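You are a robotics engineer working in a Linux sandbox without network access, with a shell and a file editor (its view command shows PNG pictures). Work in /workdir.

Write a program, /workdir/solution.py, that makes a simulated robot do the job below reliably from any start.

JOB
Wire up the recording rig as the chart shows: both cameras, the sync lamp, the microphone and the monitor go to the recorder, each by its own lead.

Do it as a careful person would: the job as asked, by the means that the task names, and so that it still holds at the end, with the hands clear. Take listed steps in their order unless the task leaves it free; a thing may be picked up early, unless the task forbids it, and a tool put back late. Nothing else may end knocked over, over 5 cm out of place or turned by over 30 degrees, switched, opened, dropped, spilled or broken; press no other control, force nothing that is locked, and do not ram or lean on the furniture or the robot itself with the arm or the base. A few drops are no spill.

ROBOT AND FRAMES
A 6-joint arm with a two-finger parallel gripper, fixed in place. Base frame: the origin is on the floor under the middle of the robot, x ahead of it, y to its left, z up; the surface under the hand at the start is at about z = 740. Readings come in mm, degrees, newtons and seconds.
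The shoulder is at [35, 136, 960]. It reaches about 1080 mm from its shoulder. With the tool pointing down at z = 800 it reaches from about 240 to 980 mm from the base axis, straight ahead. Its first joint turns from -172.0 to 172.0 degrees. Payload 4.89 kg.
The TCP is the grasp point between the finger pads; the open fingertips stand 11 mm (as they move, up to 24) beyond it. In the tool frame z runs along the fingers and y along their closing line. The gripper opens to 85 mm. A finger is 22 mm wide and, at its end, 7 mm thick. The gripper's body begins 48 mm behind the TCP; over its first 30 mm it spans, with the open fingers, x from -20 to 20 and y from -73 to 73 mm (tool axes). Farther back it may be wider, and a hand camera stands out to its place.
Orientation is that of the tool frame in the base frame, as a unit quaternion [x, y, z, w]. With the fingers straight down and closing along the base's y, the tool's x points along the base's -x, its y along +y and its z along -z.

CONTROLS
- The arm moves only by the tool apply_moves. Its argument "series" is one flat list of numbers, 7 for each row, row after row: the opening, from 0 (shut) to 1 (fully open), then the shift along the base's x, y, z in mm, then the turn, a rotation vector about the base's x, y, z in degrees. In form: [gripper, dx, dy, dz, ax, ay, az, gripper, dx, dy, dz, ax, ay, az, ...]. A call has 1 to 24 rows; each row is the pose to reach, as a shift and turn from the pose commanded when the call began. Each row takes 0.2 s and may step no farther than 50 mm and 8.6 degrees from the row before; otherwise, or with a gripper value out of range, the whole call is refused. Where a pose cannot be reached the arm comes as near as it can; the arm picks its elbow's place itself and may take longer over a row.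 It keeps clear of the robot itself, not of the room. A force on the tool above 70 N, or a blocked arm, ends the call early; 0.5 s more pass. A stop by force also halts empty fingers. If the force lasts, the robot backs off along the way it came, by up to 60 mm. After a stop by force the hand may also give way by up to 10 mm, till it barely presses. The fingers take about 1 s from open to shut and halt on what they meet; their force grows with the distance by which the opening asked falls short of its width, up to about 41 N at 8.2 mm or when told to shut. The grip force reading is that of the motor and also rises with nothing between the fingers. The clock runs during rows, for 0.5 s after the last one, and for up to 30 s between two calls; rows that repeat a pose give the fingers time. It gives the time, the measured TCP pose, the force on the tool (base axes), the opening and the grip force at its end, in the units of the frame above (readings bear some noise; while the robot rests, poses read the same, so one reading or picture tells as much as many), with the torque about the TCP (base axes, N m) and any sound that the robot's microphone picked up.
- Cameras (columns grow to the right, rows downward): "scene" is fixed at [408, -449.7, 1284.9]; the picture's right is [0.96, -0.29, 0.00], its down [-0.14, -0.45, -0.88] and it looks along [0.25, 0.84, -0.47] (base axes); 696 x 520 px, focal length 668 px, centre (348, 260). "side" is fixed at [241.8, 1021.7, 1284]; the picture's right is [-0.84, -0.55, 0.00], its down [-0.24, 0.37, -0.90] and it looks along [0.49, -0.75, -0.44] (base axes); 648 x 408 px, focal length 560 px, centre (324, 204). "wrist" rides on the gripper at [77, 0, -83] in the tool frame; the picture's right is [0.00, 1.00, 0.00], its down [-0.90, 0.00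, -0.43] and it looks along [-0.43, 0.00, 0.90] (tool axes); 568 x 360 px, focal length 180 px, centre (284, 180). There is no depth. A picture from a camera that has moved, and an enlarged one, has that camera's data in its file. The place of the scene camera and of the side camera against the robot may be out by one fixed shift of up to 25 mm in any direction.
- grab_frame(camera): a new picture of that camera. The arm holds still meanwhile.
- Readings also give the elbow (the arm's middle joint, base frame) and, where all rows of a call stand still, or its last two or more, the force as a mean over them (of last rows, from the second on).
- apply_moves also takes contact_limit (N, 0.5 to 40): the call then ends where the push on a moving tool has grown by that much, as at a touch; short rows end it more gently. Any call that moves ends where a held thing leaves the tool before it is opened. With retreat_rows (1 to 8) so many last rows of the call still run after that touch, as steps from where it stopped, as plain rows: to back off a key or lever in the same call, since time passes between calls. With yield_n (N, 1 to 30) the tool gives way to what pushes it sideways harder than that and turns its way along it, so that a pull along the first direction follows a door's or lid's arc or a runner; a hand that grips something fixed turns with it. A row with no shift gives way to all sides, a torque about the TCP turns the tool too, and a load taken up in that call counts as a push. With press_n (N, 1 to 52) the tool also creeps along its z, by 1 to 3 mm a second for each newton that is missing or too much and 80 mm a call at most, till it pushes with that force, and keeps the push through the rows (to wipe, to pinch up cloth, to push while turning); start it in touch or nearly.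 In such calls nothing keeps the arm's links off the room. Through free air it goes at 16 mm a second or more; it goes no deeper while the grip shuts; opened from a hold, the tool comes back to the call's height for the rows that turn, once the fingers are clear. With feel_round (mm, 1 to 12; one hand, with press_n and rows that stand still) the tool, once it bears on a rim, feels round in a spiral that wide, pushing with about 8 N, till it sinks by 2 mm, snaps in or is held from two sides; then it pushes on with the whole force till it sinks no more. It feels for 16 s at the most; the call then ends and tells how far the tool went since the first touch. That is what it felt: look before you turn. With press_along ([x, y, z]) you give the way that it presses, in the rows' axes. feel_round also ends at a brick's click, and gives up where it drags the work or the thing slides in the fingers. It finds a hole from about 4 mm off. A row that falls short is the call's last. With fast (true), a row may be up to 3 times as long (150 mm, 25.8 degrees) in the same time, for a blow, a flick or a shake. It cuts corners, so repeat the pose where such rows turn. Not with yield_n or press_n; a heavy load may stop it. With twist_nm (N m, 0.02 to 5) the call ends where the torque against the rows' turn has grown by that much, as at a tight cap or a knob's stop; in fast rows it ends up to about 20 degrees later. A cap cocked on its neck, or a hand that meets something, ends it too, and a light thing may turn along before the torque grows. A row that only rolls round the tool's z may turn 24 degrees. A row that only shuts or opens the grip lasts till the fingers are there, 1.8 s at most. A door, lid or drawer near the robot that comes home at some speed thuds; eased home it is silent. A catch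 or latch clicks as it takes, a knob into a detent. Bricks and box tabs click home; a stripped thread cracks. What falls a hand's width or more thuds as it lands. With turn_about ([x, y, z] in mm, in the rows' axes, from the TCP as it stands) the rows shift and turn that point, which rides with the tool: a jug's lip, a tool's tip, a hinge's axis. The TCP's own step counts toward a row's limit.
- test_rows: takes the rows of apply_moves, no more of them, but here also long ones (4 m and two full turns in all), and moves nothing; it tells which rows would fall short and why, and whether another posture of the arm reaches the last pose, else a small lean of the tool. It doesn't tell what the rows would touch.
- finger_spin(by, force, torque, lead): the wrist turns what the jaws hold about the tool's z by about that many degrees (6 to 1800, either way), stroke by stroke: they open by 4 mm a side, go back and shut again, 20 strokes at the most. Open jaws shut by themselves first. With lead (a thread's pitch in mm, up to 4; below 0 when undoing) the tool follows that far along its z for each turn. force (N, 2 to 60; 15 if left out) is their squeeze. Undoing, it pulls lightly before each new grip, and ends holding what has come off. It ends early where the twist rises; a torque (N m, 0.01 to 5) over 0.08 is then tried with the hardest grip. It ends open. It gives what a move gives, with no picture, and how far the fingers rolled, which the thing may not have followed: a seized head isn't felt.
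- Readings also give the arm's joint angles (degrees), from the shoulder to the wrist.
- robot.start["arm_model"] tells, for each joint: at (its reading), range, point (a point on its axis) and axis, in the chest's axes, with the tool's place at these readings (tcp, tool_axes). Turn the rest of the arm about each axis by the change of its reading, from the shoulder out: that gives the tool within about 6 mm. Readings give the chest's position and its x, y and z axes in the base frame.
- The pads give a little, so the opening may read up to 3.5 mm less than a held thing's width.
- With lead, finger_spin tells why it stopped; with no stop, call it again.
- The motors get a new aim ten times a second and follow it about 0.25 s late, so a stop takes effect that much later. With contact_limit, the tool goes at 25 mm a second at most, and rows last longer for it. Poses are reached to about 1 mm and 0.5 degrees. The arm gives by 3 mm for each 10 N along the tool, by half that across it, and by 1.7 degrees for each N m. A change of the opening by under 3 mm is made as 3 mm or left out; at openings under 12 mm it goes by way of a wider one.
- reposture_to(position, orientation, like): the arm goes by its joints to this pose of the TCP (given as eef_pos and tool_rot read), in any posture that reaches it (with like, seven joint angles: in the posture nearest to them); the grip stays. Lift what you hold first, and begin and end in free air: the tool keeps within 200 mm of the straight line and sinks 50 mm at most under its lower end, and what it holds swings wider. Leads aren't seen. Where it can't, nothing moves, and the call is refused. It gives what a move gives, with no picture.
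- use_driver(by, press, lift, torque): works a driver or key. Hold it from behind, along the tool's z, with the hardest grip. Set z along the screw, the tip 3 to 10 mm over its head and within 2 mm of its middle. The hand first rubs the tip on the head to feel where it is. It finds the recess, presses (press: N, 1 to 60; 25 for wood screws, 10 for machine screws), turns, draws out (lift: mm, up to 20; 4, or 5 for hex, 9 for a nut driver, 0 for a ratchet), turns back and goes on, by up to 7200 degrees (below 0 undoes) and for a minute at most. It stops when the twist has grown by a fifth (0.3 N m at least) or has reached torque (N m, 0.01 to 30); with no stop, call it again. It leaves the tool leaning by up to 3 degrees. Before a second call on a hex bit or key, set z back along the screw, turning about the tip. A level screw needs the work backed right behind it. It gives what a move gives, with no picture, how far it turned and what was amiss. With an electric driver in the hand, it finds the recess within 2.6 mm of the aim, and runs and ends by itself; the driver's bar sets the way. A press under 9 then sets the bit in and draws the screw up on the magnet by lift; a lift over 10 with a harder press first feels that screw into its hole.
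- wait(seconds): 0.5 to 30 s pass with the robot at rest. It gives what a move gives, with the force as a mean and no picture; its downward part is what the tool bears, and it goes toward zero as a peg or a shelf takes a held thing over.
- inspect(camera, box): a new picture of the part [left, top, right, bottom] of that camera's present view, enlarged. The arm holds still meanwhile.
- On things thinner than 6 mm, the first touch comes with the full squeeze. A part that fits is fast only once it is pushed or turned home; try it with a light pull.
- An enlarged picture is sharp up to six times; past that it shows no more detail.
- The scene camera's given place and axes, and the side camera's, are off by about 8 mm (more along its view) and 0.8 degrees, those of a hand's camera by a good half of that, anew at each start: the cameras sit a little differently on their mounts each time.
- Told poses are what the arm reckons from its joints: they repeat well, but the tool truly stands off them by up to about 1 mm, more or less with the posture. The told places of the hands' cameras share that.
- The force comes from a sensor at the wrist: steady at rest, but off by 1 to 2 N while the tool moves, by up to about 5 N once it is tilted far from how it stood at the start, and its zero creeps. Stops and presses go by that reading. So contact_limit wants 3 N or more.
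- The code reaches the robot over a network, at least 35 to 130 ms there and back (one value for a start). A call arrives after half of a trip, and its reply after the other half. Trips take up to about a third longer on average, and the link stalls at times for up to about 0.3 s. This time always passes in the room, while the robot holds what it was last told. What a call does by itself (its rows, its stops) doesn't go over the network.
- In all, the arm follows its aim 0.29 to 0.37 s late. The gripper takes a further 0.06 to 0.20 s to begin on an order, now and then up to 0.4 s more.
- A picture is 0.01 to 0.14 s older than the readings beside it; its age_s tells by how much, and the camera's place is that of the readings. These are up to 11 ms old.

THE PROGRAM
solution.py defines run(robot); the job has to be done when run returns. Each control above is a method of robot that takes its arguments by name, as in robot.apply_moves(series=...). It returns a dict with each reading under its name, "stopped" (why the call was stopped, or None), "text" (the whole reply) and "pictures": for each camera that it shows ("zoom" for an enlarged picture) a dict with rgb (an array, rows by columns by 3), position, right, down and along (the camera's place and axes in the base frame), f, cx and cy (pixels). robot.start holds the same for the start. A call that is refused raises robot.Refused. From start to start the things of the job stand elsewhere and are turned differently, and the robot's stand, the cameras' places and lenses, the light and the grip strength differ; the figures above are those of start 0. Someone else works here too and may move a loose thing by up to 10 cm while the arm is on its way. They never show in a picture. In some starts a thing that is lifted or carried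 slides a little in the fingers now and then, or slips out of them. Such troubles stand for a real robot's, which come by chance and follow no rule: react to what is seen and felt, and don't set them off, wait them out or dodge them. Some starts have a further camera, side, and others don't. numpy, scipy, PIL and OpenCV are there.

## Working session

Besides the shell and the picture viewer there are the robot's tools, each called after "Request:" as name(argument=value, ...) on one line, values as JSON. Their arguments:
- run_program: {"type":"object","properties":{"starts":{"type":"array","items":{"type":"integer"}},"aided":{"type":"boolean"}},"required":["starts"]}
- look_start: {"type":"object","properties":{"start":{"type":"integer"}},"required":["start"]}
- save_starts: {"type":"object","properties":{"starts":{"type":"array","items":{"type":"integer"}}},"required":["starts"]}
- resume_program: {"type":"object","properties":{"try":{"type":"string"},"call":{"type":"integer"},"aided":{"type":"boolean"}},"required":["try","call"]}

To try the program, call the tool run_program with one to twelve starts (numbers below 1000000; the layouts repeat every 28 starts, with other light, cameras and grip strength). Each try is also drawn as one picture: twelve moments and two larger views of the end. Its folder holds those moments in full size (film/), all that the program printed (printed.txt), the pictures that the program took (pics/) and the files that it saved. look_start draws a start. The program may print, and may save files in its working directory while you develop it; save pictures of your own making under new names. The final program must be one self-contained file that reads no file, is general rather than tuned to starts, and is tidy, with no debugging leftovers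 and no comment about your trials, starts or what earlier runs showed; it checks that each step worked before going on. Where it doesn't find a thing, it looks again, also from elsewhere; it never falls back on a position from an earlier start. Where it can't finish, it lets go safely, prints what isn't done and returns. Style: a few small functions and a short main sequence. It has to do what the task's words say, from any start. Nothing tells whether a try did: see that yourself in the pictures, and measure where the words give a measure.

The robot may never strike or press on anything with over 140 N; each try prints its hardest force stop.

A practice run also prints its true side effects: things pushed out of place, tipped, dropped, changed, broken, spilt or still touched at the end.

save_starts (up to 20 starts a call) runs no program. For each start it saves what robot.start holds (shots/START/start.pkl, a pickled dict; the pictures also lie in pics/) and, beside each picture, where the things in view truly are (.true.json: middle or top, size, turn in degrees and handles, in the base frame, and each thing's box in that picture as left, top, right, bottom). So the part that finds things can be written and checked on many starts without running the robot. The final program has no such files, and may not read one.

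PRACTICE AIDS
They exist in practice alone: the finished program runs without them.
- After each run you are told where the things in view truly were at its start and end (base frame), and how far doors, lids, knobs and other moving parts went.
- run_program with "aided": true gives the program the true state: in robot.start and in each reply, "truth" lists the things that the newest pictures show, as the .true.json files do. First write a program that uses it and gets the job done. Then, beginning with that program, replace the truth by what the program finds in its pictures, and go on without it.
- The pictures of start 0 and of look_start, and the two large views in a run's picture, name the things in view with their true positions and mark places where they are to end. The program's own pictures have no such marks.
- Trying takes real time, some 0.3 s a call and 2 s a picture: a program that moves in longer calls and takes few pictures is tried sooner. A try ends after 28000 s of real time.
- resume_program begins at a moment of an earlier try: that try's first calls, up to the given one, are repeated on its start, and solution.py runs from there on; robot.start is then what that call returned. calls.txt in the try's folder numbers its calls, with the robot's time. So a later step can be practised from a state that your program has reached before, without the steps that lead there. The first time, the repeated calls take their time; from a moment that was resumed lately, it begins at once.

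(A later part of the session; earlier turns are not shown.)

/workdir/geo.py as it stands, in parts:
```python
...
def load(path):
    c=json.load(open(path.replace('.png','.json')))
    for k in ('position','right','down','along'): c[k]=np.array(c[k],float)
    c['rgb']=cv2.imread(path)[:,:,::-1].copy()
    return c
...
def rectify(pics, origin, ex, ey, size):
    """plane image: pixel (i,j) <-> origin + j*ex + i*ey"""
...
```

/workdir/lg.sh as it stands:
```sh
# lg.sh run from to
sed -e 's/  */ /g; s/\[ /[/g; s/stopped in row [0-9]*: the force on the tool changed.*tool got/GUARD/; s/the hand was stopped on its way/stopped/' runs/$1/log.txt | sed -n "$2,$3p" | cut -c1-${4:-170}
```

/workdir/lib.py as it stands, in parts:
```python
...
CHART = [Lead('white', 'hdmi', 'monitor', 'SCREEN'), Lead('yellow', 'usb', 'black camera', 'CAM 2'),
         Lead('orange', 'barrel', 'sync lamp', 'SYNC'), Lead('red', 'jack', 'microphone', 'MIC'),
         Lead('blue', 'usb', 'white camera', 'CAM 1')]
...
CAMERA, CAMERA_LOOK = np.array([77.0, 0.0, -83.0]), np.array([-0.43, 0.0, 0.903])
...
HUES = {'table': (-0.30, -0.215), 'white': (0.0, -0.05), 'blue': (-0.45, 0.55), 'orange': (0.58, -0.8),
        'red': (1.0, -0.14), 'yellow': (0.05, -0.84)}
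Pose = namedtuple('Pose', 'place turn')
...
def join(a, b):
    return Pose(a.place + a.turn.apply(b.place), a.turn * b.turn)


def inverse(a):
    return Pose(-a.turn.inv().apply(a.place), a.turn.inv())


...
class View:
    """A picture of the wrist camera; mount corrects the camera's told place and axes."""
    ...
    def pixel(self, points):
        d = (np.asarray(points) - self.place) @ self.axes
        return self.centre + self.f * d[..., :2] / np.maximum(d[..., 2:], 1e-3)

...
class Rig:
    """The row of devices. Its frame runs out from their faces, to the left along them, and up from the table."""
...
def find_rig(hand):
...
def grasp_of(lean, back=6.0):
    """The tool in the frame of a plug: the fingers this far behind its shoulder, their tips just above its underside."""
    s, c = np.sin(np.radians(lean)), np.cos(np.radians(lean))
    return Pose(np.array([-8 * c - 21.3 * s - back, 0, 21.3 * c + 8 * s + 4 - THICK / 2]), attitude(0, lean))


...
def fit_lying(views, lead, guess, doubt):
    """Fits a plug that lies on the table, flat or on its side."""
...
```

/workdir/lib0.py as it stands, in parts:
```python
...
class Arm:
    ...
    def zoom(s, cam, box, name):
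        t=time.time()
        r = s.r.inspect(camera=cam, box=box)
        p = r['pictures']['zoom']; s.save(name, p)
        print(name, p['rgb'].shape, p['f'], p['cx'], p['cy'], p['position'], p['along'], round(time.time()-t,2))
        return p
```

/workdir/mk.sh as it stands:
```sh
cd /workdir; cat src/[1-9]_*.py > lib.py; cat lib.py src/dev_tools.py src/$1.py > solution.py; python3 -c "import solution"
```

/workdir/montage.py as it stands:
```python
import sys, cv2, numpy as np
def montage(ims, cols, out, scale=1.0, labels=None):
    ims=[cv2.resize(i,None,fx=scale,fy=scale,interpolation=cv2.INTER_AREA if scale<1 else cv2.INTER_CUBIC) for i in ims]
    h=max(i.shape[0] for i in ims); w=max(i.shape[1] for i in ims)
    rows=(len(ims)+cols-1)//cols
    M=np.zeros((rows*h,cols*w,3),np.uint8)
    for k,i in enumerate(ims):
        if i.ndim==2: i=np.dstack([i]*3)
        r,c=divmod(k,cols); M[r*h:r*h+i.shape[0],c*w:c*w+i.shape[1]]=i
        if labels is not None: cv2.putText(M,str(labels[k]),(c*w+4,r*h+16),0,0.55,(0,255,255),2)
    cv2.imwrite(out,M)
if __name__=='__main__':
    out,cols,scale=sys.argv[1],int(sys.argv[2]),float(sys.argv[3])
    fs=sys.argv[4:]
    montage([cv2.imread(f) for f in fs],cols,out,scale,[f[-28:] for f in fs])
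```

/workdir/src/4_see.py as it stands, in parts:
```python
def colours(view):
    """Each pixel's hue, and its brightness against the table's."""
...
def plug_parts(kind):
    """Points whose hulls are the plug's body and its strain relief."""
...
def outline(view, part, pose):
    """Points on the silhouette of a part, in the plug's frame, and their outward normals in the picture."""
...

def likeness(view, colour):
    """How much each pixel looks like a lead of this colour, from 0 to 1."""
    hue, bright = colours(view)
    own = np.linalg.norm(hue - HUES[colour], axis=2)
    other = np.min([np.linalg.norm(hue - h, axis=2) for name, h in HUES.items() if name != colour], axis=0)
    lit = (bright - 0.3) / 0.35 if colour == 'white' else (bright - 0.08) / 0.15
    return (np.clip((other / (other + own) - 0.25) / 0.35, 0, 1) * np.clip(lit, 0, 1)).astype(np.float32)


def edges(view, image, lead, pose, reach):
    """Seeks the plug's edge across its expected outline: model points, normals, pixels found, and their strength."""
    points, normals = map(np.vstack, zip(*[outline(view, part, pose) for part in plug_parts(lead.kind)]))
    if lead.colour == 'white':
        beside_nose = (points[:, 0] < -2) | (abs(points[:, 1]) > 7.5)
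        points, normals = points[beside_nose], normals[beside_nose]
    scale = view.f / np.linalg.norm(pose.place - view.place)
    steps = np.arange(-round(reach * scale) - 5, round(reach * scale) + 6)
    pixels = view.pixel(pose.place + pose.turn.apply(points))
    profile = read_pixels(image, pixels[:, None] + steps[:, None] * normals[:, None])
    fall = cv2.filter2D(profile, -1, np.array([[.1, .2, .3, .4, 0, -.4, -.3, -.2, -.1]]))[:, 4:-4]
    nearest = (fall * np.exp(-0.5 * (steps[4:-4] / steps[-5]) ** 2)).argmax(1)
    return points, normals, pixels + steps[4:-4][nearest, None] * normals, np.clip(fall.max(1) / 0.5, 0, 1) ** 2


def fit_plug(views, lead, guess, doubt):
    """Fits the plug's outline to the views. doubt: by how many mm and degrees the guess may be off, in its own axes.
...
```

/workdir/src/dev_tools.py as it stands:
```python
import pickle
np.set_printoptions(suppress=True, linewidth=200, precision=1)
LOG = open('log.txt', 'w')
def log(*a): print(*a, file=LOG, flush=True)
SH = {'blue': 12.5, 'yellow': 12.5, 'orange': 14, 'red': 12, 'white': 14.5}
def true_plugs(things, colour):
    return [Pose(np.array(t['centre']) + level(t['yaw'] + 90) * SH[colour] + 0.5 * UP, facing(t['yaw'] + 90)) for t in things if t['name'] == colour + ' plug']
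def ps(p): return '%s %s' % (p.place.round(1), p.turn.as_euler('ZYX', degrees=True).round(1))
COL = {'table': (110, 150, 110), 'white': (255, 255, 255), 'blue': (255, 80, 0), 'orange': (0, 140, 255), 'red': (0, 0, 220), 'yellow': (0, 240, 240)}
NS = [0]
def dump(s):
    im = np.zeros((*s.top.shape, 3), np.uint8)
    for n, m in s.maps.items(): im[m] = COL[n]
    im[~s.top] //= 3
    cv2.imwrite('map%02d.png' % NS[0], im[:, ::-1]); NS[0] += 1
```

View /workdir/v/a.png

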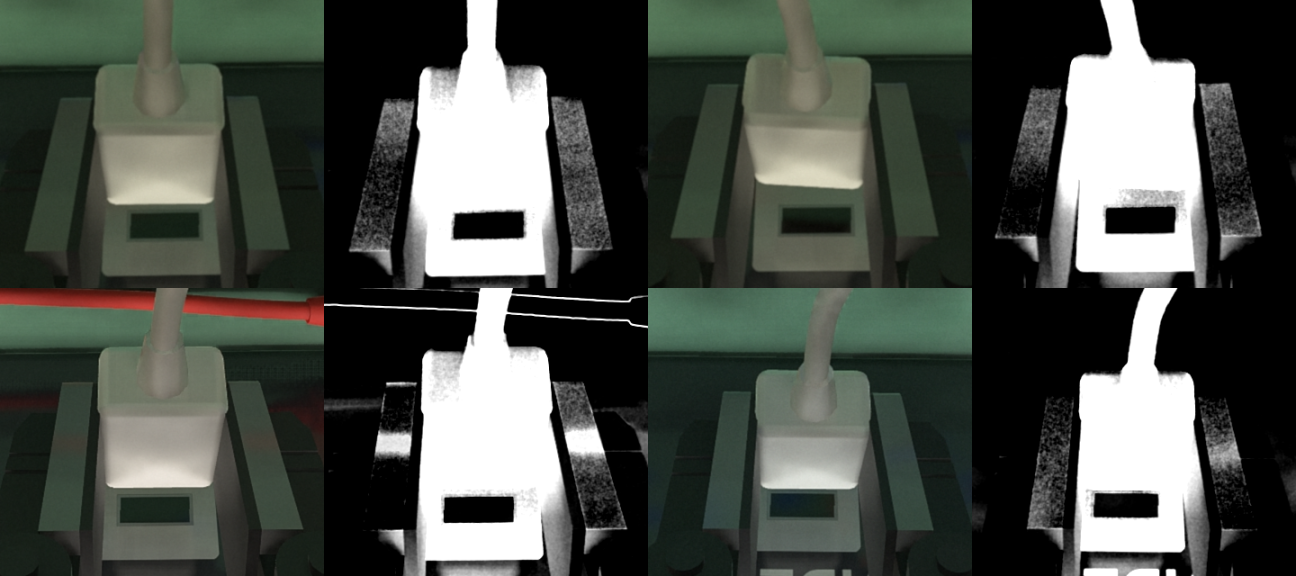

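```bash
cd /workdir; cat > off.py <<'EOF'
import glob,sys,json,os,pickle,builtins
builtins.log=lambda *a:None
from lib import *
from montage import montage
import geo
np.set_printoptions(suppress=True, linewidth=200, precision=1)
def ps(p): return '%s %s' % (p.place.round(1), p.turn.as_euler('ZYX', degrees=True).round(1))
builtins.ps=ps
L={l.colour:l for l in CHART}
def allzooms(run):
    return sorted(glob.glob(run+'/pics/*zoom.png'),key=lambda f:int(f.split('/')[-1].split('_')[0]))
def zooms(run,z): return [f for f in allzooms(run) if abs(json.load(open(f[:-3]+'json'))['f']/180-z)<0.1]
class Fake:
    def __init__(s,run): s.Z=allzooms(run); s.mount=np.zeros(6)
    def go(s,*a,**k): return True
    travel=move=go
    def look(s,*a): return View(geo.load(s.Z.pop(0)),s.mount)
def setup(run):
    f=run+'/cal.pkl'
    if not os.path.exists(f):
        h=Fake(run); rig=find_rig(h); pickle.dump((h.mount,rig.origin,rig.heading),open(f,'wb'))
    m,o,hd=pickle.load(open(f,'rb')); return m,Rig(o,hd)
def tool_of(v):
    R=Rot.from_matrix(np.column_stack([[0,1,0],[-0.903,0,-0.43],[-0.43,0,0.903]]))
    return join(v.told,inverse(Pose(CAMERA,R)))
def draw(v,lead,p,like=False):
    im=v.rgb[:,:,::-1].copy()
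    if like: im=cv2.cvtColor(np.clip(likeness(v,lead.colour)*150,0,255).astype(np.uint8),cv2.COLOR_GRAY2BGR)
    for part in plug_parts(lead.kind):
        pts,n=outline(v,part,p)
        for q in v.pixel(p.place+p.turn.apply(pts)): cv2.circle(im,(int(q[0]),int(q[1])),1,(255,0,255),-1)
    return im
EOF
cat > t_held.py <<'EOF'
from off import *
ims=[]
for run,ks in (('runs/014_start0',(0,7,8)),('runs/014_start25',(0,7)),('runs/014_start1',(0,))):
    m,rig=setup(run); Z=zooms(run,4.5)
    for k in ks:
        v=View(geo.load(Z[k]),m); g=join(tool_of(v),inverse(grasp_of(30)))
        p,q=fit_plug([v],L['white'],g,[1.5, 1, 1.5, 1, 6, 1]); print(run,k,round(q,2),ps(join(inverse(g),p)))
        ims.append(draw(v,L['white'],p,True)[20:340,104:464])
D=pickle.load(open('runs/011_start4/D.pkl','rb'))
def mk(d):
    v=View.__new__(View); v.__dict__.update(d); return v
for c,tp,tq,v3,v4,p3,q3,p4,q4 in D['held']:
    t=Pose(tp,Rot.from_quat(tq)); a=Pose(p3,Rot.from_quat(q3)); b=Pose(p4,Rot.from_quat(q4)); rel=join(inverse(a),t)
    for v,h in ((mk(v3),a),(mk(v4),b)):
        g=join(h,rel); p,q=fit_plug([v],L[c],g,[1.5, 1, 1.5, 1, 6, 1]); print(c,round(q,2),ps(join(inverse(g),p)))
        if c=='white': ims.append(draw(v,L[c],p,True)[20:340,104:464])
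for c,pp,pq,tp,tq,v,v2 in D['plugs']:
    g=Pose(pp,Rot.from_quat(pq)); t=Pose(tp,Rot.from_quat(tq)); v=mk(v)
    if c=='white':
        p,q=fit_lying([v],L[c],g,20); s='%.2f %s'%(q,ps(join(inverse(t),p)))
        if v2 and q>.4: p,q=fit_lying([v,mk(v2)],L[c],p,10); s+=' | %.2f %s'%(q,ps(join(inverse(t),p)))
        print(s)
montage(ims,4,'v/a.png',0.7)
EOF
python3 - <<'EOF'
p='src/4_see.py'; s=open(p).read()
a=s.index("def likeness"); b=s.index("def edges")
s=s[:a]+'''def likeness(view, colour):
    """How much each pixel looks like a lead of this colour; for white, its brightness counts too."""
    hue, bright = colours(view)
    own = np.linalg.norm(hue - HUES[colour], axis=2)
    other = np.min([np.linalg.norm(hue - h, axis=2) for name, h in HUES.items() if name != colour], axis=0)
    like = np.clip((other / (other + own) - 0.25) / 0.45, 0, 1)
    if colour == 'white':
        return (0.7 * like * np.clip((bright - 0.3) / 0.35, 0, 1) + np.log(1 + 2 * bright)).astype(np.float32)
    return (like * np.clip((bright - 0.08) / 0.15, 0, 1)).astype(np.float32)


'''+s[b:]
s=s.replace("np.clip(fall.max(1) / 0.5, 0, 1) ** 2","np.clip(fall.max(1) / 0.4, 0, 1) ** 2")
open(p,'w').write(s)
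EOF
sh mk.sh none; python3 t_held.py
```

```text
runs/014_start0 0 0.58 [-0.7  0.2  0.3] [ 0.1 -3.4 -0. ]
runs/014_start0 7 0.53 [ 0.1  0.5 -0.8] [0.6 0.5 1.5]
runs/014_start0 8 0.41 [ 0.   0.7 -2. ] [1.1 1.4 1.1]
runs/014_start25 0 0.56 [-1.1 -0.2  0.3] [-1.  -3.4  0. ]
runs/014_start25 7 0.55 [ 0.7 -0.3 -0.8] [-1.3  1.5 -0. ]
runs/014_start1 0 0.6 [ 0.  -0.2 -0.1] [-1.1 -0.6 -0. ]
orange 0.52 [-0.1 -0.8 -0.3] [-0.6 -1.6 -0. ]
orange 0.53 [ 0.1 -1.1 -0.5] [-0.7 -0.5 -0. ]
red 0.5 [ 1.3  0.5 -0.1] [-0.1 -0.9 -0. ]
red 0.5 [ 2.   0.2 -0.1] [-0.1 -0.5 -0. ]
white 0.66 [-0.9  0.5  0.2] [ 2.1  0.1 -0.1]
white 0.61 [-0.2  0.4 -0.2] [ 1.5 -0.2 -0.2]
0.84 [-1.2  0.1  0. ] [0.6 0.3 0. ] | 0.76 [-1.3 -0.2  0.4] [0.3 0.3 0.3]
0.84 [-1.9  0.2  0. ] [0.4 0.2 0. ] | 0.77 [-1.8  0.2 -0. ] [ 0.3  0.3 -0.1]
0.23 [-35.7  -8.2   0. ] [-150.     0.2    0. ]
0.18 [  9.6 -10.   -0. ] [-33.2  -0.   -0. ]
```

View /workdir/v/a.png

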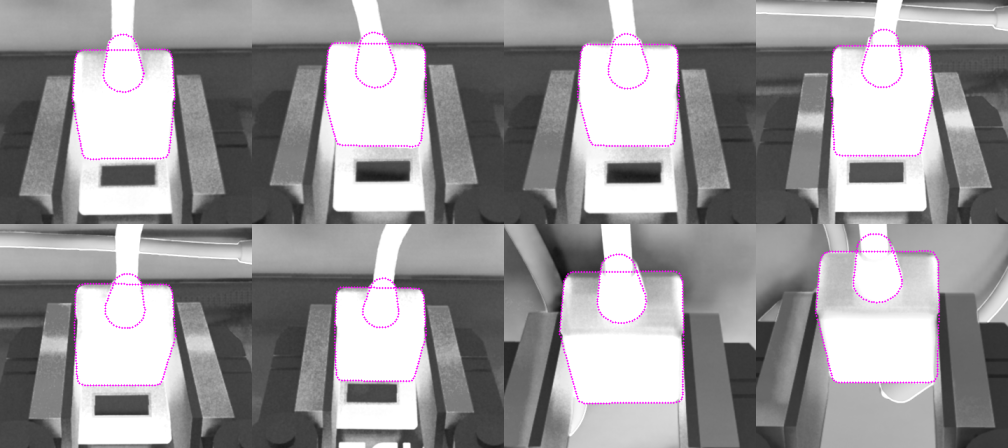

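```bash
cd /workdir; grep -v "push\|held\|refit" runs/014_start1/log.txt | sed -e 's/  */ /g; s/\[ /[/g; s/stopped in row [0-9]*: the force on the tool changed.*tool got/GUARD/; s/the hand was stopped on its way/stopped/' | awk '{printf "%s%s", ($0 ~ /^[a-z]/ ? "\n" : " |"), $0}' | sed 's/ | look/ |L/g; s/ clutter/C/g' | cut -c1-330 | head -24
```

```text
white ['monitor', 'SCREEN'] t 60.5 |L 0.81 [498.7 468.8 746.5] [-94.8 0.4 -0. ] |C 0 lean 30 monitor | grip -0.4 20.1 27.8 | FAILED the plug does not enter monitor None [43.1 -245.2 58.6]
white ['monitor', 'SCREEN'] t 256.8 |L 0.79 [495.2 43.5 746.5] [-31.1 0. -0. ] |C 0 lean 30 monitor | grip 0.7 20.1 27.6 | seen monitor 0.36 [-8.5 -3.2 6.2] | seen monitor 0.53 [-22.2 -2.5 9.9] | seen monitor 0.46 [-24. 0.1 9.9]
white ['SCREEN'] t 408.6 |L 0.8 [454. 497.2 746.6] [144.8 2.3 0.4] |C 0 lean 30 SCREEN | grip 0.5 20.1 28.1 | seen SCREEN 0.48 [-3.1 -0.1 0.5] | seen SCREEN 0.47 [-7.3 -3.5 2.4] | seen SCREEN 0.48 [-9.8 -3.5 3.6]
yellow ['black camera', 'CAM 2'] t 637.8 |L 0.83 [496. 417.9 746.6] [-96.9 0.8 -1. ] |C 0 lean 30 black camera | grip 0.3 16.0 27.3 | seen black camera 0.56 [-3.3 0.1 1.9] | seen black camera 0.52 [-2.4 -0.1 0.6] | seen black camera 0.52 [-2.7 0. 0.8]
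yellow ['CAM 2'] t 766.3 |L 0.81 [519.6 399.4 746.6] [83.6 1.2 1. ] |C 0 lean 30 CAM 2 | grip 0.6 16.0 27.6
yellow ['CAM 2'] t 802.8 |L 0.79 [512.9 384.2 748.1] [91.4 0. 104.1] |C 0 lean 30 CAM 2 | grip 0.4 16.0 27.9 | seen CAM 2 0.57 [-2.7 -0.1 1.4] | seen CAM 2 0.58 [-2.4 0. 7.6] | seen CAM 2 0.59 [-1.3 -0.1 7.1]
orange ['sync lamp', 'SYNC'] t 927.1 |L 0.81 [378.1 356.5 746.5] [-87.8 0.7 -0. ] |C 0 lean 30 sync lamp | grip 1.2 12.9 27.5 | seen sync lamp 0.7 [1. 0.2 0. ]
orange ['SYNC'] t 1003.2 |L 0.83 [410.7 421.6 746.5] [-98.2 -0.1 -0. ] |C 0 lean 30 SYNC | grip 1.1 12.9 28.0 | seen SYNC 0.69 [-0.5 -0.3 0.6]
red ['microphone', 'MIC'] t 1071.9 |L 0.83 [549.2 362. 746.5] [108.7 -0.1 0. ] |C 0 lean 30 microphone | grip 0.4 12.9 27.9 | seen microphone 0.68 [0.1 0. 0. ]
red ['MIC'] t 1150.3 |L 0.78 [551.7 412.5 746.5] [-4.8 0.1 -0. ] |C 64 lean 30 MIC | fetch at [175. 104.6 5. ] 156.84508659597344
red ['MIC'] t 1193.2 |L 0.82 [533. 353.1 746.5] [-6.5 0.1 -0. ] |C 0 lean 30 MIC | grip 0.3 12.9 26.2 | seen MIC 0.69 [1. -0.2 0.1]
blue ['white camera', 'CAM 1'] t 1261.6 |L 0.83 [604.9 170. 746.5] [72.2 -0. -0.1] |C 0 lean None None |L 0.82 [567.1 182.3 746.5] [71.8 0. -0.1] |C 114 lean 30 white camera | fetch at [109.3 -214.9 5. ] 70.9105403413128 | FAILED the cord is not in the fingers None [108.7 -215.1 28.1]
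blue ['white camera', 'CAM 1'] t 1293.2 |L 0.83 [584. 177.9 746.5] [65. 0.1 0. ] |C 205 lean 30 white camera |L 0.82 [604.6 170.1 746.5] [72.3 0. -0.1] |C 116 lean None None | fetch at [110.3 -239.5 5. ] 69.74096403659745
blue ['white camera', 'CAM 1'] t 1340.7 |L 0.81 [610.7 166.6 746.5] [54.3 -0. -0.1] |C 0 lean 30 white camera | grip 0.2 16.0 28.4 | seen white camera 0.59 [1.4 0.1 0. ]
blue ['CAM 1'] t 1432.7 |L 0.29 [593.1 267.5 746.5] [-36. -0. 0.] | fetch at [78.5 -14.6 5. ] 92.56568994145621 | FAILED the cord is not in the fingers None [78.1 -14.7 35.8]
blue ['CAM 1'] t 1461.5 |L 0.69 [586. 288.9 746.5] [66.4 9. -1.9] |C 303 lean None None | fetch at [85.8 -12.6 5. ] 88.53699578788779 | FAILED the cord is not in the fingers None [85.8 -12.2 30.2]
blue ['CAM 1'] t 1490.9 |L 0.68 [587.5 291.1 746.5] [69. 0.4 -1. ] |C 235 lean None None | fetch at [86.2 -11.2 5. ] 87.5115447119369
blue ['CAM 1'] t 1529.1 | fetch at [106.7 -47.8 5. ] 87.82910733415711 | FAILED the cord is not in the fingers None [107.2 -48.2 32.5]
blue ['CAM 1'] t 1552.9 |L 0.53 [540.8 213.9 748. ] [-90.4 -0.1 84.9] |C 253 lean 30 CAM 1 | fetch at [114.3 -24.5 5. ] 100.08313818433308 | FAILED the cord is not in the fingers None [114.1 -24.7 28.3] | seen white camera 0.72 [1.1 -0.2 0. ] | seen sync lamp 0.74 [0.9 0.2 0. ] | seen microphone 0.72 [-0.2 0.1 0. ] | seen CAM 1 
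blue ['CAM 1'] t 1650.8 |L 0.53 [539.4 212.8 746.5] [-93. 1.9 -0.1] |C 249 lean 30 CAM 1 | fetch at [113.8 -26.3 5. ] 97.22754763429714 | FAILED the cord is not in the fingers None [113. -26.2 28.2]
blue ['CAM 1'] t 1680.2 |L 0.53 [537.3 212.3 748. ] [-95.2 0.4 78.3] |C 244 lean 30 CAM 1 | fetch at [113.8 -29.1 5. ] 92.34635565636364 | FAILED the cord is not in the fingers None [113.4 -29.7 28.2]
blue ['CAM 1'] t 1710.1 |L 0.54 [536.7 210.1 748. ] [-94.6 0.5 77.4] |C 251 lean 30 CAM 1 | fetch at [114.8 -32.6 5. ] 91.82794508183575 | FAILED stopped GUARD [128.6 6.4 30.1]
blue ['CAM 1'] t 1742.4 |L 0.68 [561.5 243.4 748. ] [-54. -1.1 68.7] |C 220 lean 30 CAM 1 | fetch at [132.1 -11.8 5. ] 105.57839582674315 | FAILED stopped GUARD [142. 3.9 27.2]
```

```bash
cd /workdir; python3 montage.py v/a.png 2 0.65 runs/014_start1/map{02,05,10,13,15,18}.png runs/014_start25/map{00,01,04,06}.png
```

```text
(no output)
```

View /workdir/v/a.png

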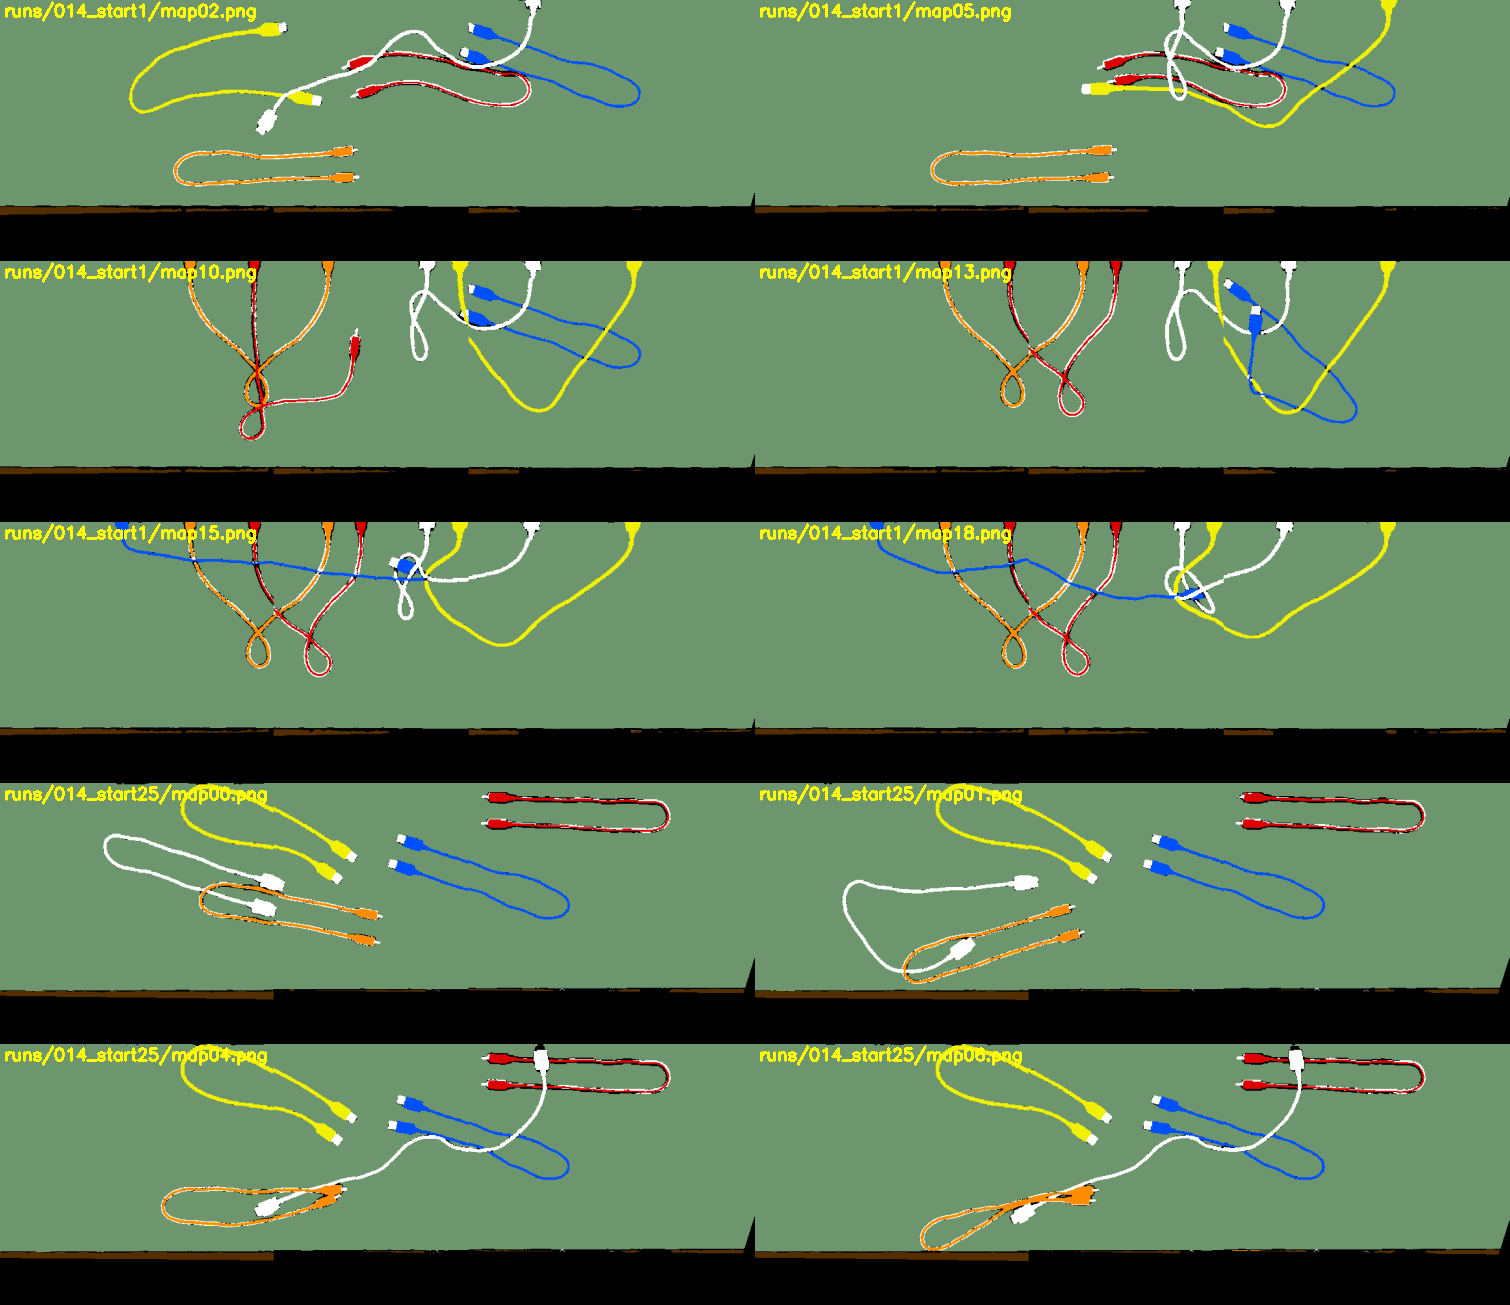

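```bash
cd /workdir; ls -ld --time-style=full-iso runs/01[24]_start*/ runs/014_start*/solution.py runs/014_start*/log.txt | cut -c30-; python3 - <<'EOF'
import geo,pickle,numpy as np,cv2
from montage import montage
R=pickle.load(open('rigs.pkl','rb')); ims=[]
for s in range(28):
    mid=R[s][1]
    c=geo.load(f'shots/{s}/pics/000_side.png'); a=geo.load(f'shots/{s}/pics/000_scene.png')
    o=[mid[0]+10,mid[1]+540,744]
    im=geo.rectify([c],o,[0,-2.7,0],[-2.7,0,0],(140,400)); im2=geo.rectify([a],o,[0,-2.7,0],[-2.7,0,0],(140,400))
    m=im2.sum(2)>0; m[:,:205]=False; im[m]=im2[m]
    ims.append(im[:,:,::-1].copy())
montage(ims,4,'v/a.png',1.0,list(range(28)))
EOF
```

```text
6 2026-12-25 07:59:47.701336904 +0000 runs/012_start1/
6 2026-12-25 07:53:47.137321696 +0000 runs/012_start25/
6 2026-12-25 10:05:29.581655008 +0000 runs/014_start0/
5 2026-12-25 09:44:37.555660860 +0000 runs/014_start0/log.txt
9 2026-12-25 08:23:41.226988995 +0000 runs/014_start0/solution.py
6 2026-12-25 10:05:37.389655338 +0000 runs/014_start1/
8 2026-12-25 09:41:26.113594125 +0000 runs/014_start1/log.txt
9 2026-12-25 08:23:40.909812028 +0000 runs/014_start1/solution.py
6 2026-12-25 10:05:33.477655173 +0000 runs/014_start25/
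2 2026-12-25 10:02:01.045646213 +0000 runs/014_start25/log.txt
9 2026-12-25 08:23:41.334686882 +0000 runs/014_start25/solution.py
```

View /workdir/v/a.png

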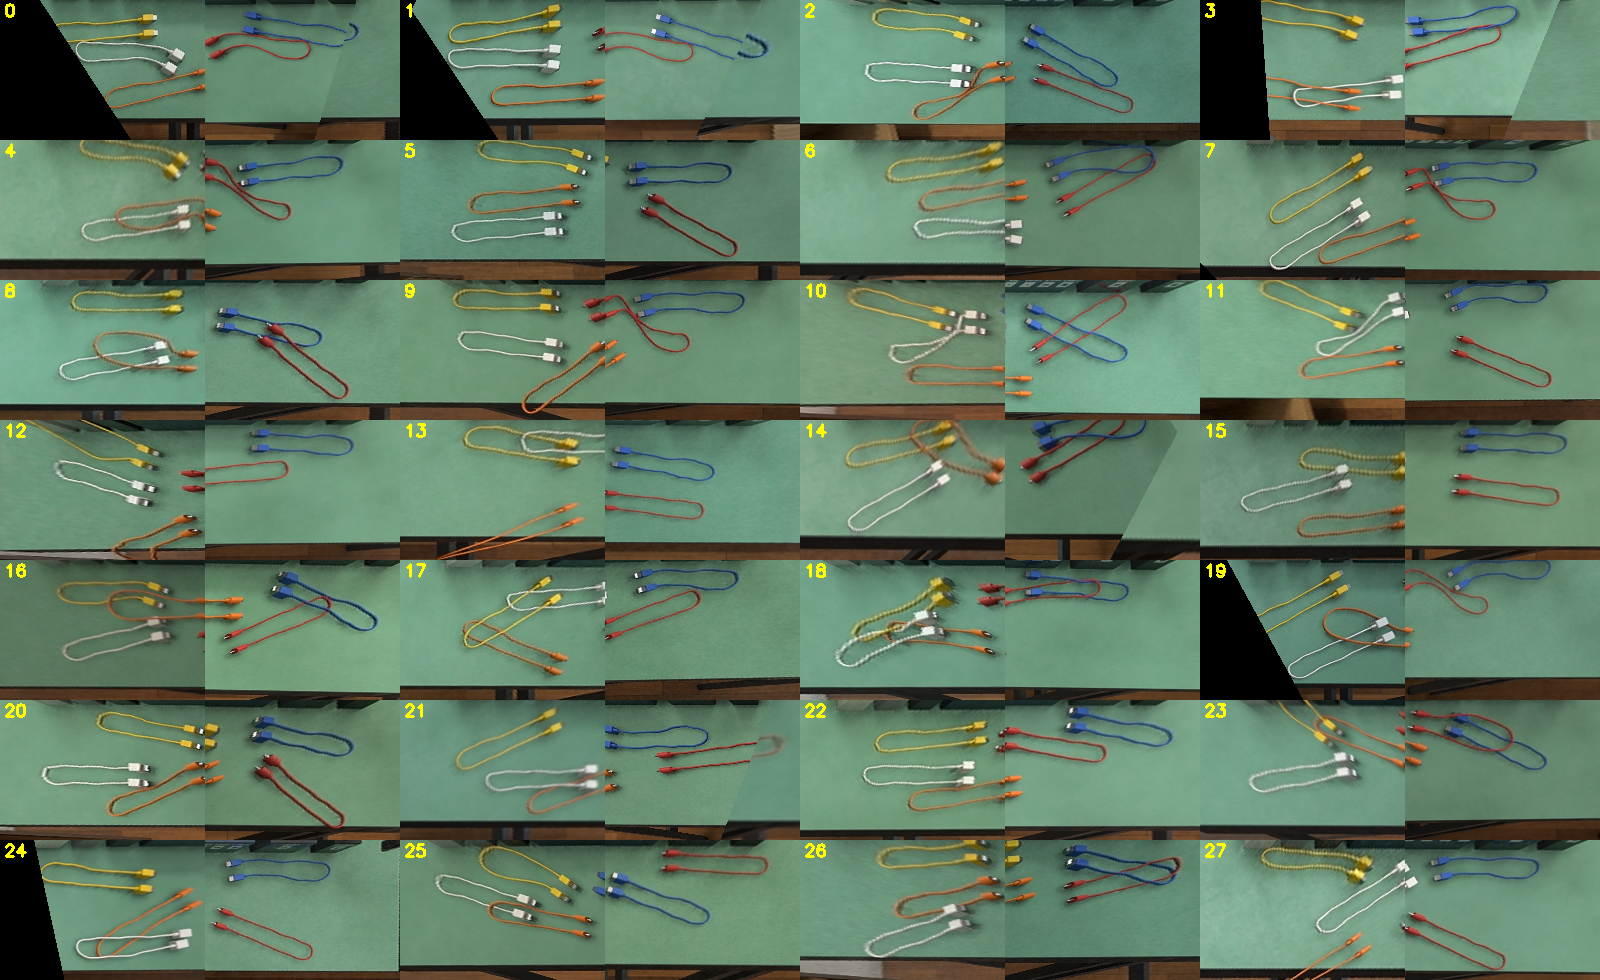

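```bash
cd /workdir && ls && cat mk.sh && wc src/*.py && cat src/1_head.py src/2_hand.py
```

```text
arm.py
ba.py
base.py
calib.py
dev.py
geo.py
lg.sh
lib.py
lib0.py
log.txt
mk.sh
montage.py
off.py
pics
reach.py
rigs.pkl
rigs.py
runs
shots
solution.py
src
start0
t_fit.py
t_held.py
t_like.py
v
cd /workdir; cat src/[1-9]_*.py > lib.py; cat lib.py src/dev_tools.py src/$1.py > solution.py; python3 -c "import solution"
   82   493  3532 src/1_head.py
  126   583  5184 src/2_hand.py
  115   771  5934 src/3_rig.py
  167  1291  9786 src/4_see.py
  307  1859 14235 src/5_do.py
   15   119   863 src/dev_tools.py
   40   275  2604 src/exp1.py
   27   150  1432 src/exp2.py
   11    62   617 src/exp3.py
    1     0     1 src/none.py
  891  5603 44188 total
"""Wires up the recording rig: finds the sockets, then plugs in the five leads one after another."""
from collections import namedtuple

import cv2
import numpy as np
from scipy.optimize import least_squares
from scipy.spatial.transform import Rotation as Rot

# The chart: each lead's colour, its kind of plug, its device and its socket on the recorder.
Lead = namedtuple('Lead', 'colour kind device socket')
CHART = [Lead('white', 'hdmi', 'monitor', 'SCREEN'), Lead('yellow', 'usb', 'black camera', 'CAM 2'),
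         Lead('orange', 'barrel', 'sync lamp', 'SYNC'), Lead('red', 'jack', 'microphone', 'MIC'),
         Lead('blue', 'usb', 'white camera', 'CAM 1')]

# The hardware, in mm. A plug's frame lies at its shoulder, with x along its nose and z up.
Kind = namedtuple('Kind', 'width nose hole')
KINDS = {'usb': Kind(16, 13, (13.6, 9.6)), 'hdmi': Kind(20, 9, (15.6, 6.1)),
         'barrel': Kind(13, 10, (7.1,)), 'jack': Kind(13, 14, (5.1,))}
BODY, THICK, RELIEF, PLATE, SOCKET_HEIGHT = 28.0, 13.0, 10.0, (27.2, 21.2), 42.0
RECORDER = {'CAM 1': (115, 'usb'), 'SYNC': (69, 'barrel'), 'MIC': (23, 'jack'), 'PHONES': (-23, 'jack'),
            'SCREEN': (-69, 'hdmi'), 'CAM 2': (-115, 'usb')}
DEVICES = {'white camera': (385, 'usb'), 'sync lamp': (290, 'barrel'), 'microphone': (200, 'jack'),
           'monitor': (-245, 'hdmi'), 'black camera': (-385, 'usb')}
SOCKETS = {**RECORDER, **DEVICES}
# What stands on the table, as blocks: middle and half width along the row, front, height.
BLOCKS = [(0, 425, 0, 72), (385, 35, 0, 150), (290, 35, 0, 125), (200, 25, 0, 200), (-245, 90, -35, 230),
          (-385, 35, 0, 150), (0, 450, -140, 330)]
# The hand and wrist, as boxes in the tool frame: middle and half size.
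HAND_BOXES = [((0, 0, 5), (10, 21, 18)), ((0, 0, -32), (18, 48, 14)), ((0, 0, -65), (16, 66, 13)),
              ((-8, 0, -95), (47, 38, 20)), ((82, 0, -93), (13, 13, 13)), ((0, 0, -160), (42, 42, 45)),
              ((0, 0, -250), (65, 65, 50))]
CAMERA, CAMERA_LOOK = np.array([77.0, 0.0, -83.0]), np.array([-0.43, 0.0, 0.903])
TABLE, FINGERTIP, TRAVEL_HEIGHT = 740.0, 24.3, 240.0
UP = np.array([0.0, 0.0, 1.0])

# Colours as (log r/g, log b/g), once the table's green is balanced.
TABLE_GREEN = np.array([115.0, 155.0, 125.0])
HUES = {'table': (-0.30, -0.215), 'white': (0.0, -0.05), 'blue': (-0.45, 0.55), 'orange': (0.58, -0.8),
        'red': (1.0, -0.14), 'yellow': (0.05, -0.84)}

Pose = namedtuple('Pose', 'place turn')


class Failed(Exception):
    """A step did not work."""


class Blocked(Failed):
    """A plug can't be taken as it lies."""


def level(heading):
    return np.array([np.cos(np.radians(heading)), np.sin(np.radians(heading)), 0.0])


def facing(heading, roll=0.0, pitch=0.0):
    return Rot.from_euler('ZYX', [heading, pitch, roll], degrees=True)


def heading_of(vector):
    return np.degrees(np.arctan2(vector[1], vector[0]))


def attitude(heading, lean, roll=0.0):
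    """The tool pointing down, with its fingertips leaning forward along the heading."""
    return Rot.from_euler('ZXY', [heading, roll, 180 - lean], degrees=True)


def join(a, b):
    return Pose(a.place + a.turn.apply(b.place), a.turn * b.turn)


def inverse(a):
    return Pose(-a.turn.inv().apply(a.place), a.turn.inv())


def grid(middle, right, up, width, height, step):
    a = np.arange(-round(width / 2 / step), round(width / 2 / step) + 1) * step
    b = np.arange(-round(height / 2 / step), round(height / 2 / step) + 1) * step
    return middle + a[None, :, None] * right - b[:, None, None] * up


class View:
    """A picture of the wrist camera; mount corrects the camera's told place and axes."""

    def __init__(self, picture, mount):
        self.rgb = np.asarray(picture['rgb'])
        self.f, self.centre = picture['f'], np.array([picture['cx'], picture['cy']])
        axes = np.column_stack([picture['right'], picture['down'], picture['along']])
        self.told = Pose(np.array(picture['position'], float), Rot.from_matrix(axes))
        self.correct(mount)

    def correct(self, mount):
        self.place, turn = join(self.told, Pose(mount[:3], Rot.from_rotvec(mount[3:6], degrees=True)))
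        self.axes = turn.as_matrix()
        return self

    def pixel(self, points):
        d = (np.asarray(points) - self.place) @ self.axes
        return self.centre + self.f * d[..., :2] / np.maximum(d[..., 2:], 1e-3)

    def ray(self, pixel):
        return self.axes @ np.append((pixel - self.centre) / self.f, 1)

    def sample(self, image, points):
        return read_pixels(image, self.pixel(points))


def read_pixels(image, pixels):
    uv = np.clip(pixels - 0.5, -1e4, 1e4).astype(np.float32)
    return cv2.remap(image, uv[..., 0], uv[..., 1], cv2.INTER_LINEAR)


def stretch(pose):
    """How many mm of reach the arm has left at this pose, and the angle of its first joint."""
    fingers = pose.turn.apply(UP)
    wrist = pose.place - 242 * fingers - [60, 0, 960]
    swing = heading_of(wrist) - np.degrees(np.arcsin(134 / max(np.hypot(*wrist[:2]), 134)))
    link = np.cross(fingers, level(swing + 90))
    return 817 - np.linalg.norm(wrist - 134 * level(swing + 90) - 100 * link / np.linalg.norm(link)), swing


def angles(pose):
    """Heading, lean and roll of the tool, the heading within the wrist's range."""
    heading, roll, pitch = pose.turn.as_euler('ZXY', degrees=True)
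    swing = stretch(pose)[1]
    return np.array([(heading - swing + 180) % 360 - 180 + swing, 180 - pitch % 360, roll])


def reachable(pose, spare=5.0):
    left, swing = stretch(pose)
    return left > spare and abs(angles(pose)[0] - swing) < 168


class Hand:
    def __init__(self, robot):
        self.robot, self.reply = robot, robot.start
        self.opening, self.mount = 85.0, np.zeros(6)

    @property
    def pose(self):
        return Pose(np.array(self.reply['eef_pos'], float), Rot.from_quat(self.reply['tool_rot']))

    @property
    def force(self):
        return np.array(self.reply.get('mean force') or self.reply['force'], float)

    def send(self, rows, **options):
        series = [float(v) for row in rows for v in (self.opening / 85, *row)]
        self.reply = self.robot.apply_moves(series=series, **options)
        return not self.reply['stopped'] and 'out of reach' not in self.reply['text']

    def move(self, place, turn=None, step=45.0, **options):
        """Goes to a pose; False where something stopped the hand on the way."""
        while True:
            start = self.pose
            goal = Pose(np.array(place, float), start.turn if turn is None else turn)
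            shift, spin = goal.place - start.place, angles(goal) - angles(start)
            n = int(max(np.linalg.norm(shift) / step, np.linalg.norm(spin) / 7)) + 1
            rows = [(*shift * k / n, *(attitude(*angles(start) + spin * k / n) * start.turn.inv()).as_rotvec(degrees=True))
                    for k in range(1, min(n, 20) + 1)]
            if not self.send(rows + rows[-1:], **options):
                return False
            if n <= 20:
                return True

    def go(self, *goal, **options):
        if not self.move(*goal, **options):
            raise Failed('the hand was stopped on its way')

    def settle(self, pose):
        for _ in range(4):
            self.go(*pose, step=15)
            if np.linalg.norm(self.pose.place - pose.place) < 0.3:
                break

    def nudge(self, shift, step=1.0):
        n = min(int(np.linalg.norm(shift) / step) + 1, 22)
        return self.send([(*shift * min(k, n) / n, 0, 0, 0) for k in range(1, n + 3)])

    def grip(self, opening):
        self.opening = opening
        self.send([(0,) * 6] * 3)
        return self.reply['grip_width']

    def travel(self, place, turn):
        """Takes the empty hand to a pose, over everything on the table."""
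        here, height = self.pose.place, TABLE + TRAVEL_HEIGHT
        if here[2] < height - 5:
            self.move([here[0] - 20, here[1], height])
        self.go([*place[:2], max(place[2], height)], turn)
        if place[2] < height:
            self.go(place, turn)

    def look(self, target, zoom):
        view = View(self.robot.grab_frame(camera='wrist')['pictures']['wrist'], self.mount)
        size = np.array(view.rgb.shape[1::-1])
        half = size / zoom / 2
        middle = np.clip(view.pixel(target), half + 0.01, size - half - 0.01)
        box = [float(v) for v in (*(middle - half), *(middle + half))]
        return View(self.robot.inspect(camera='wrist', box=box)['pictures']['zoom'], self.mount)


def aimed_at(target, turn, distance):
    """The pose from which the camera has the target in the middle of its picture."""
    return Pose(target - turn.apply(CAMERA + distance * CAMERA_LOOK), turn)
```

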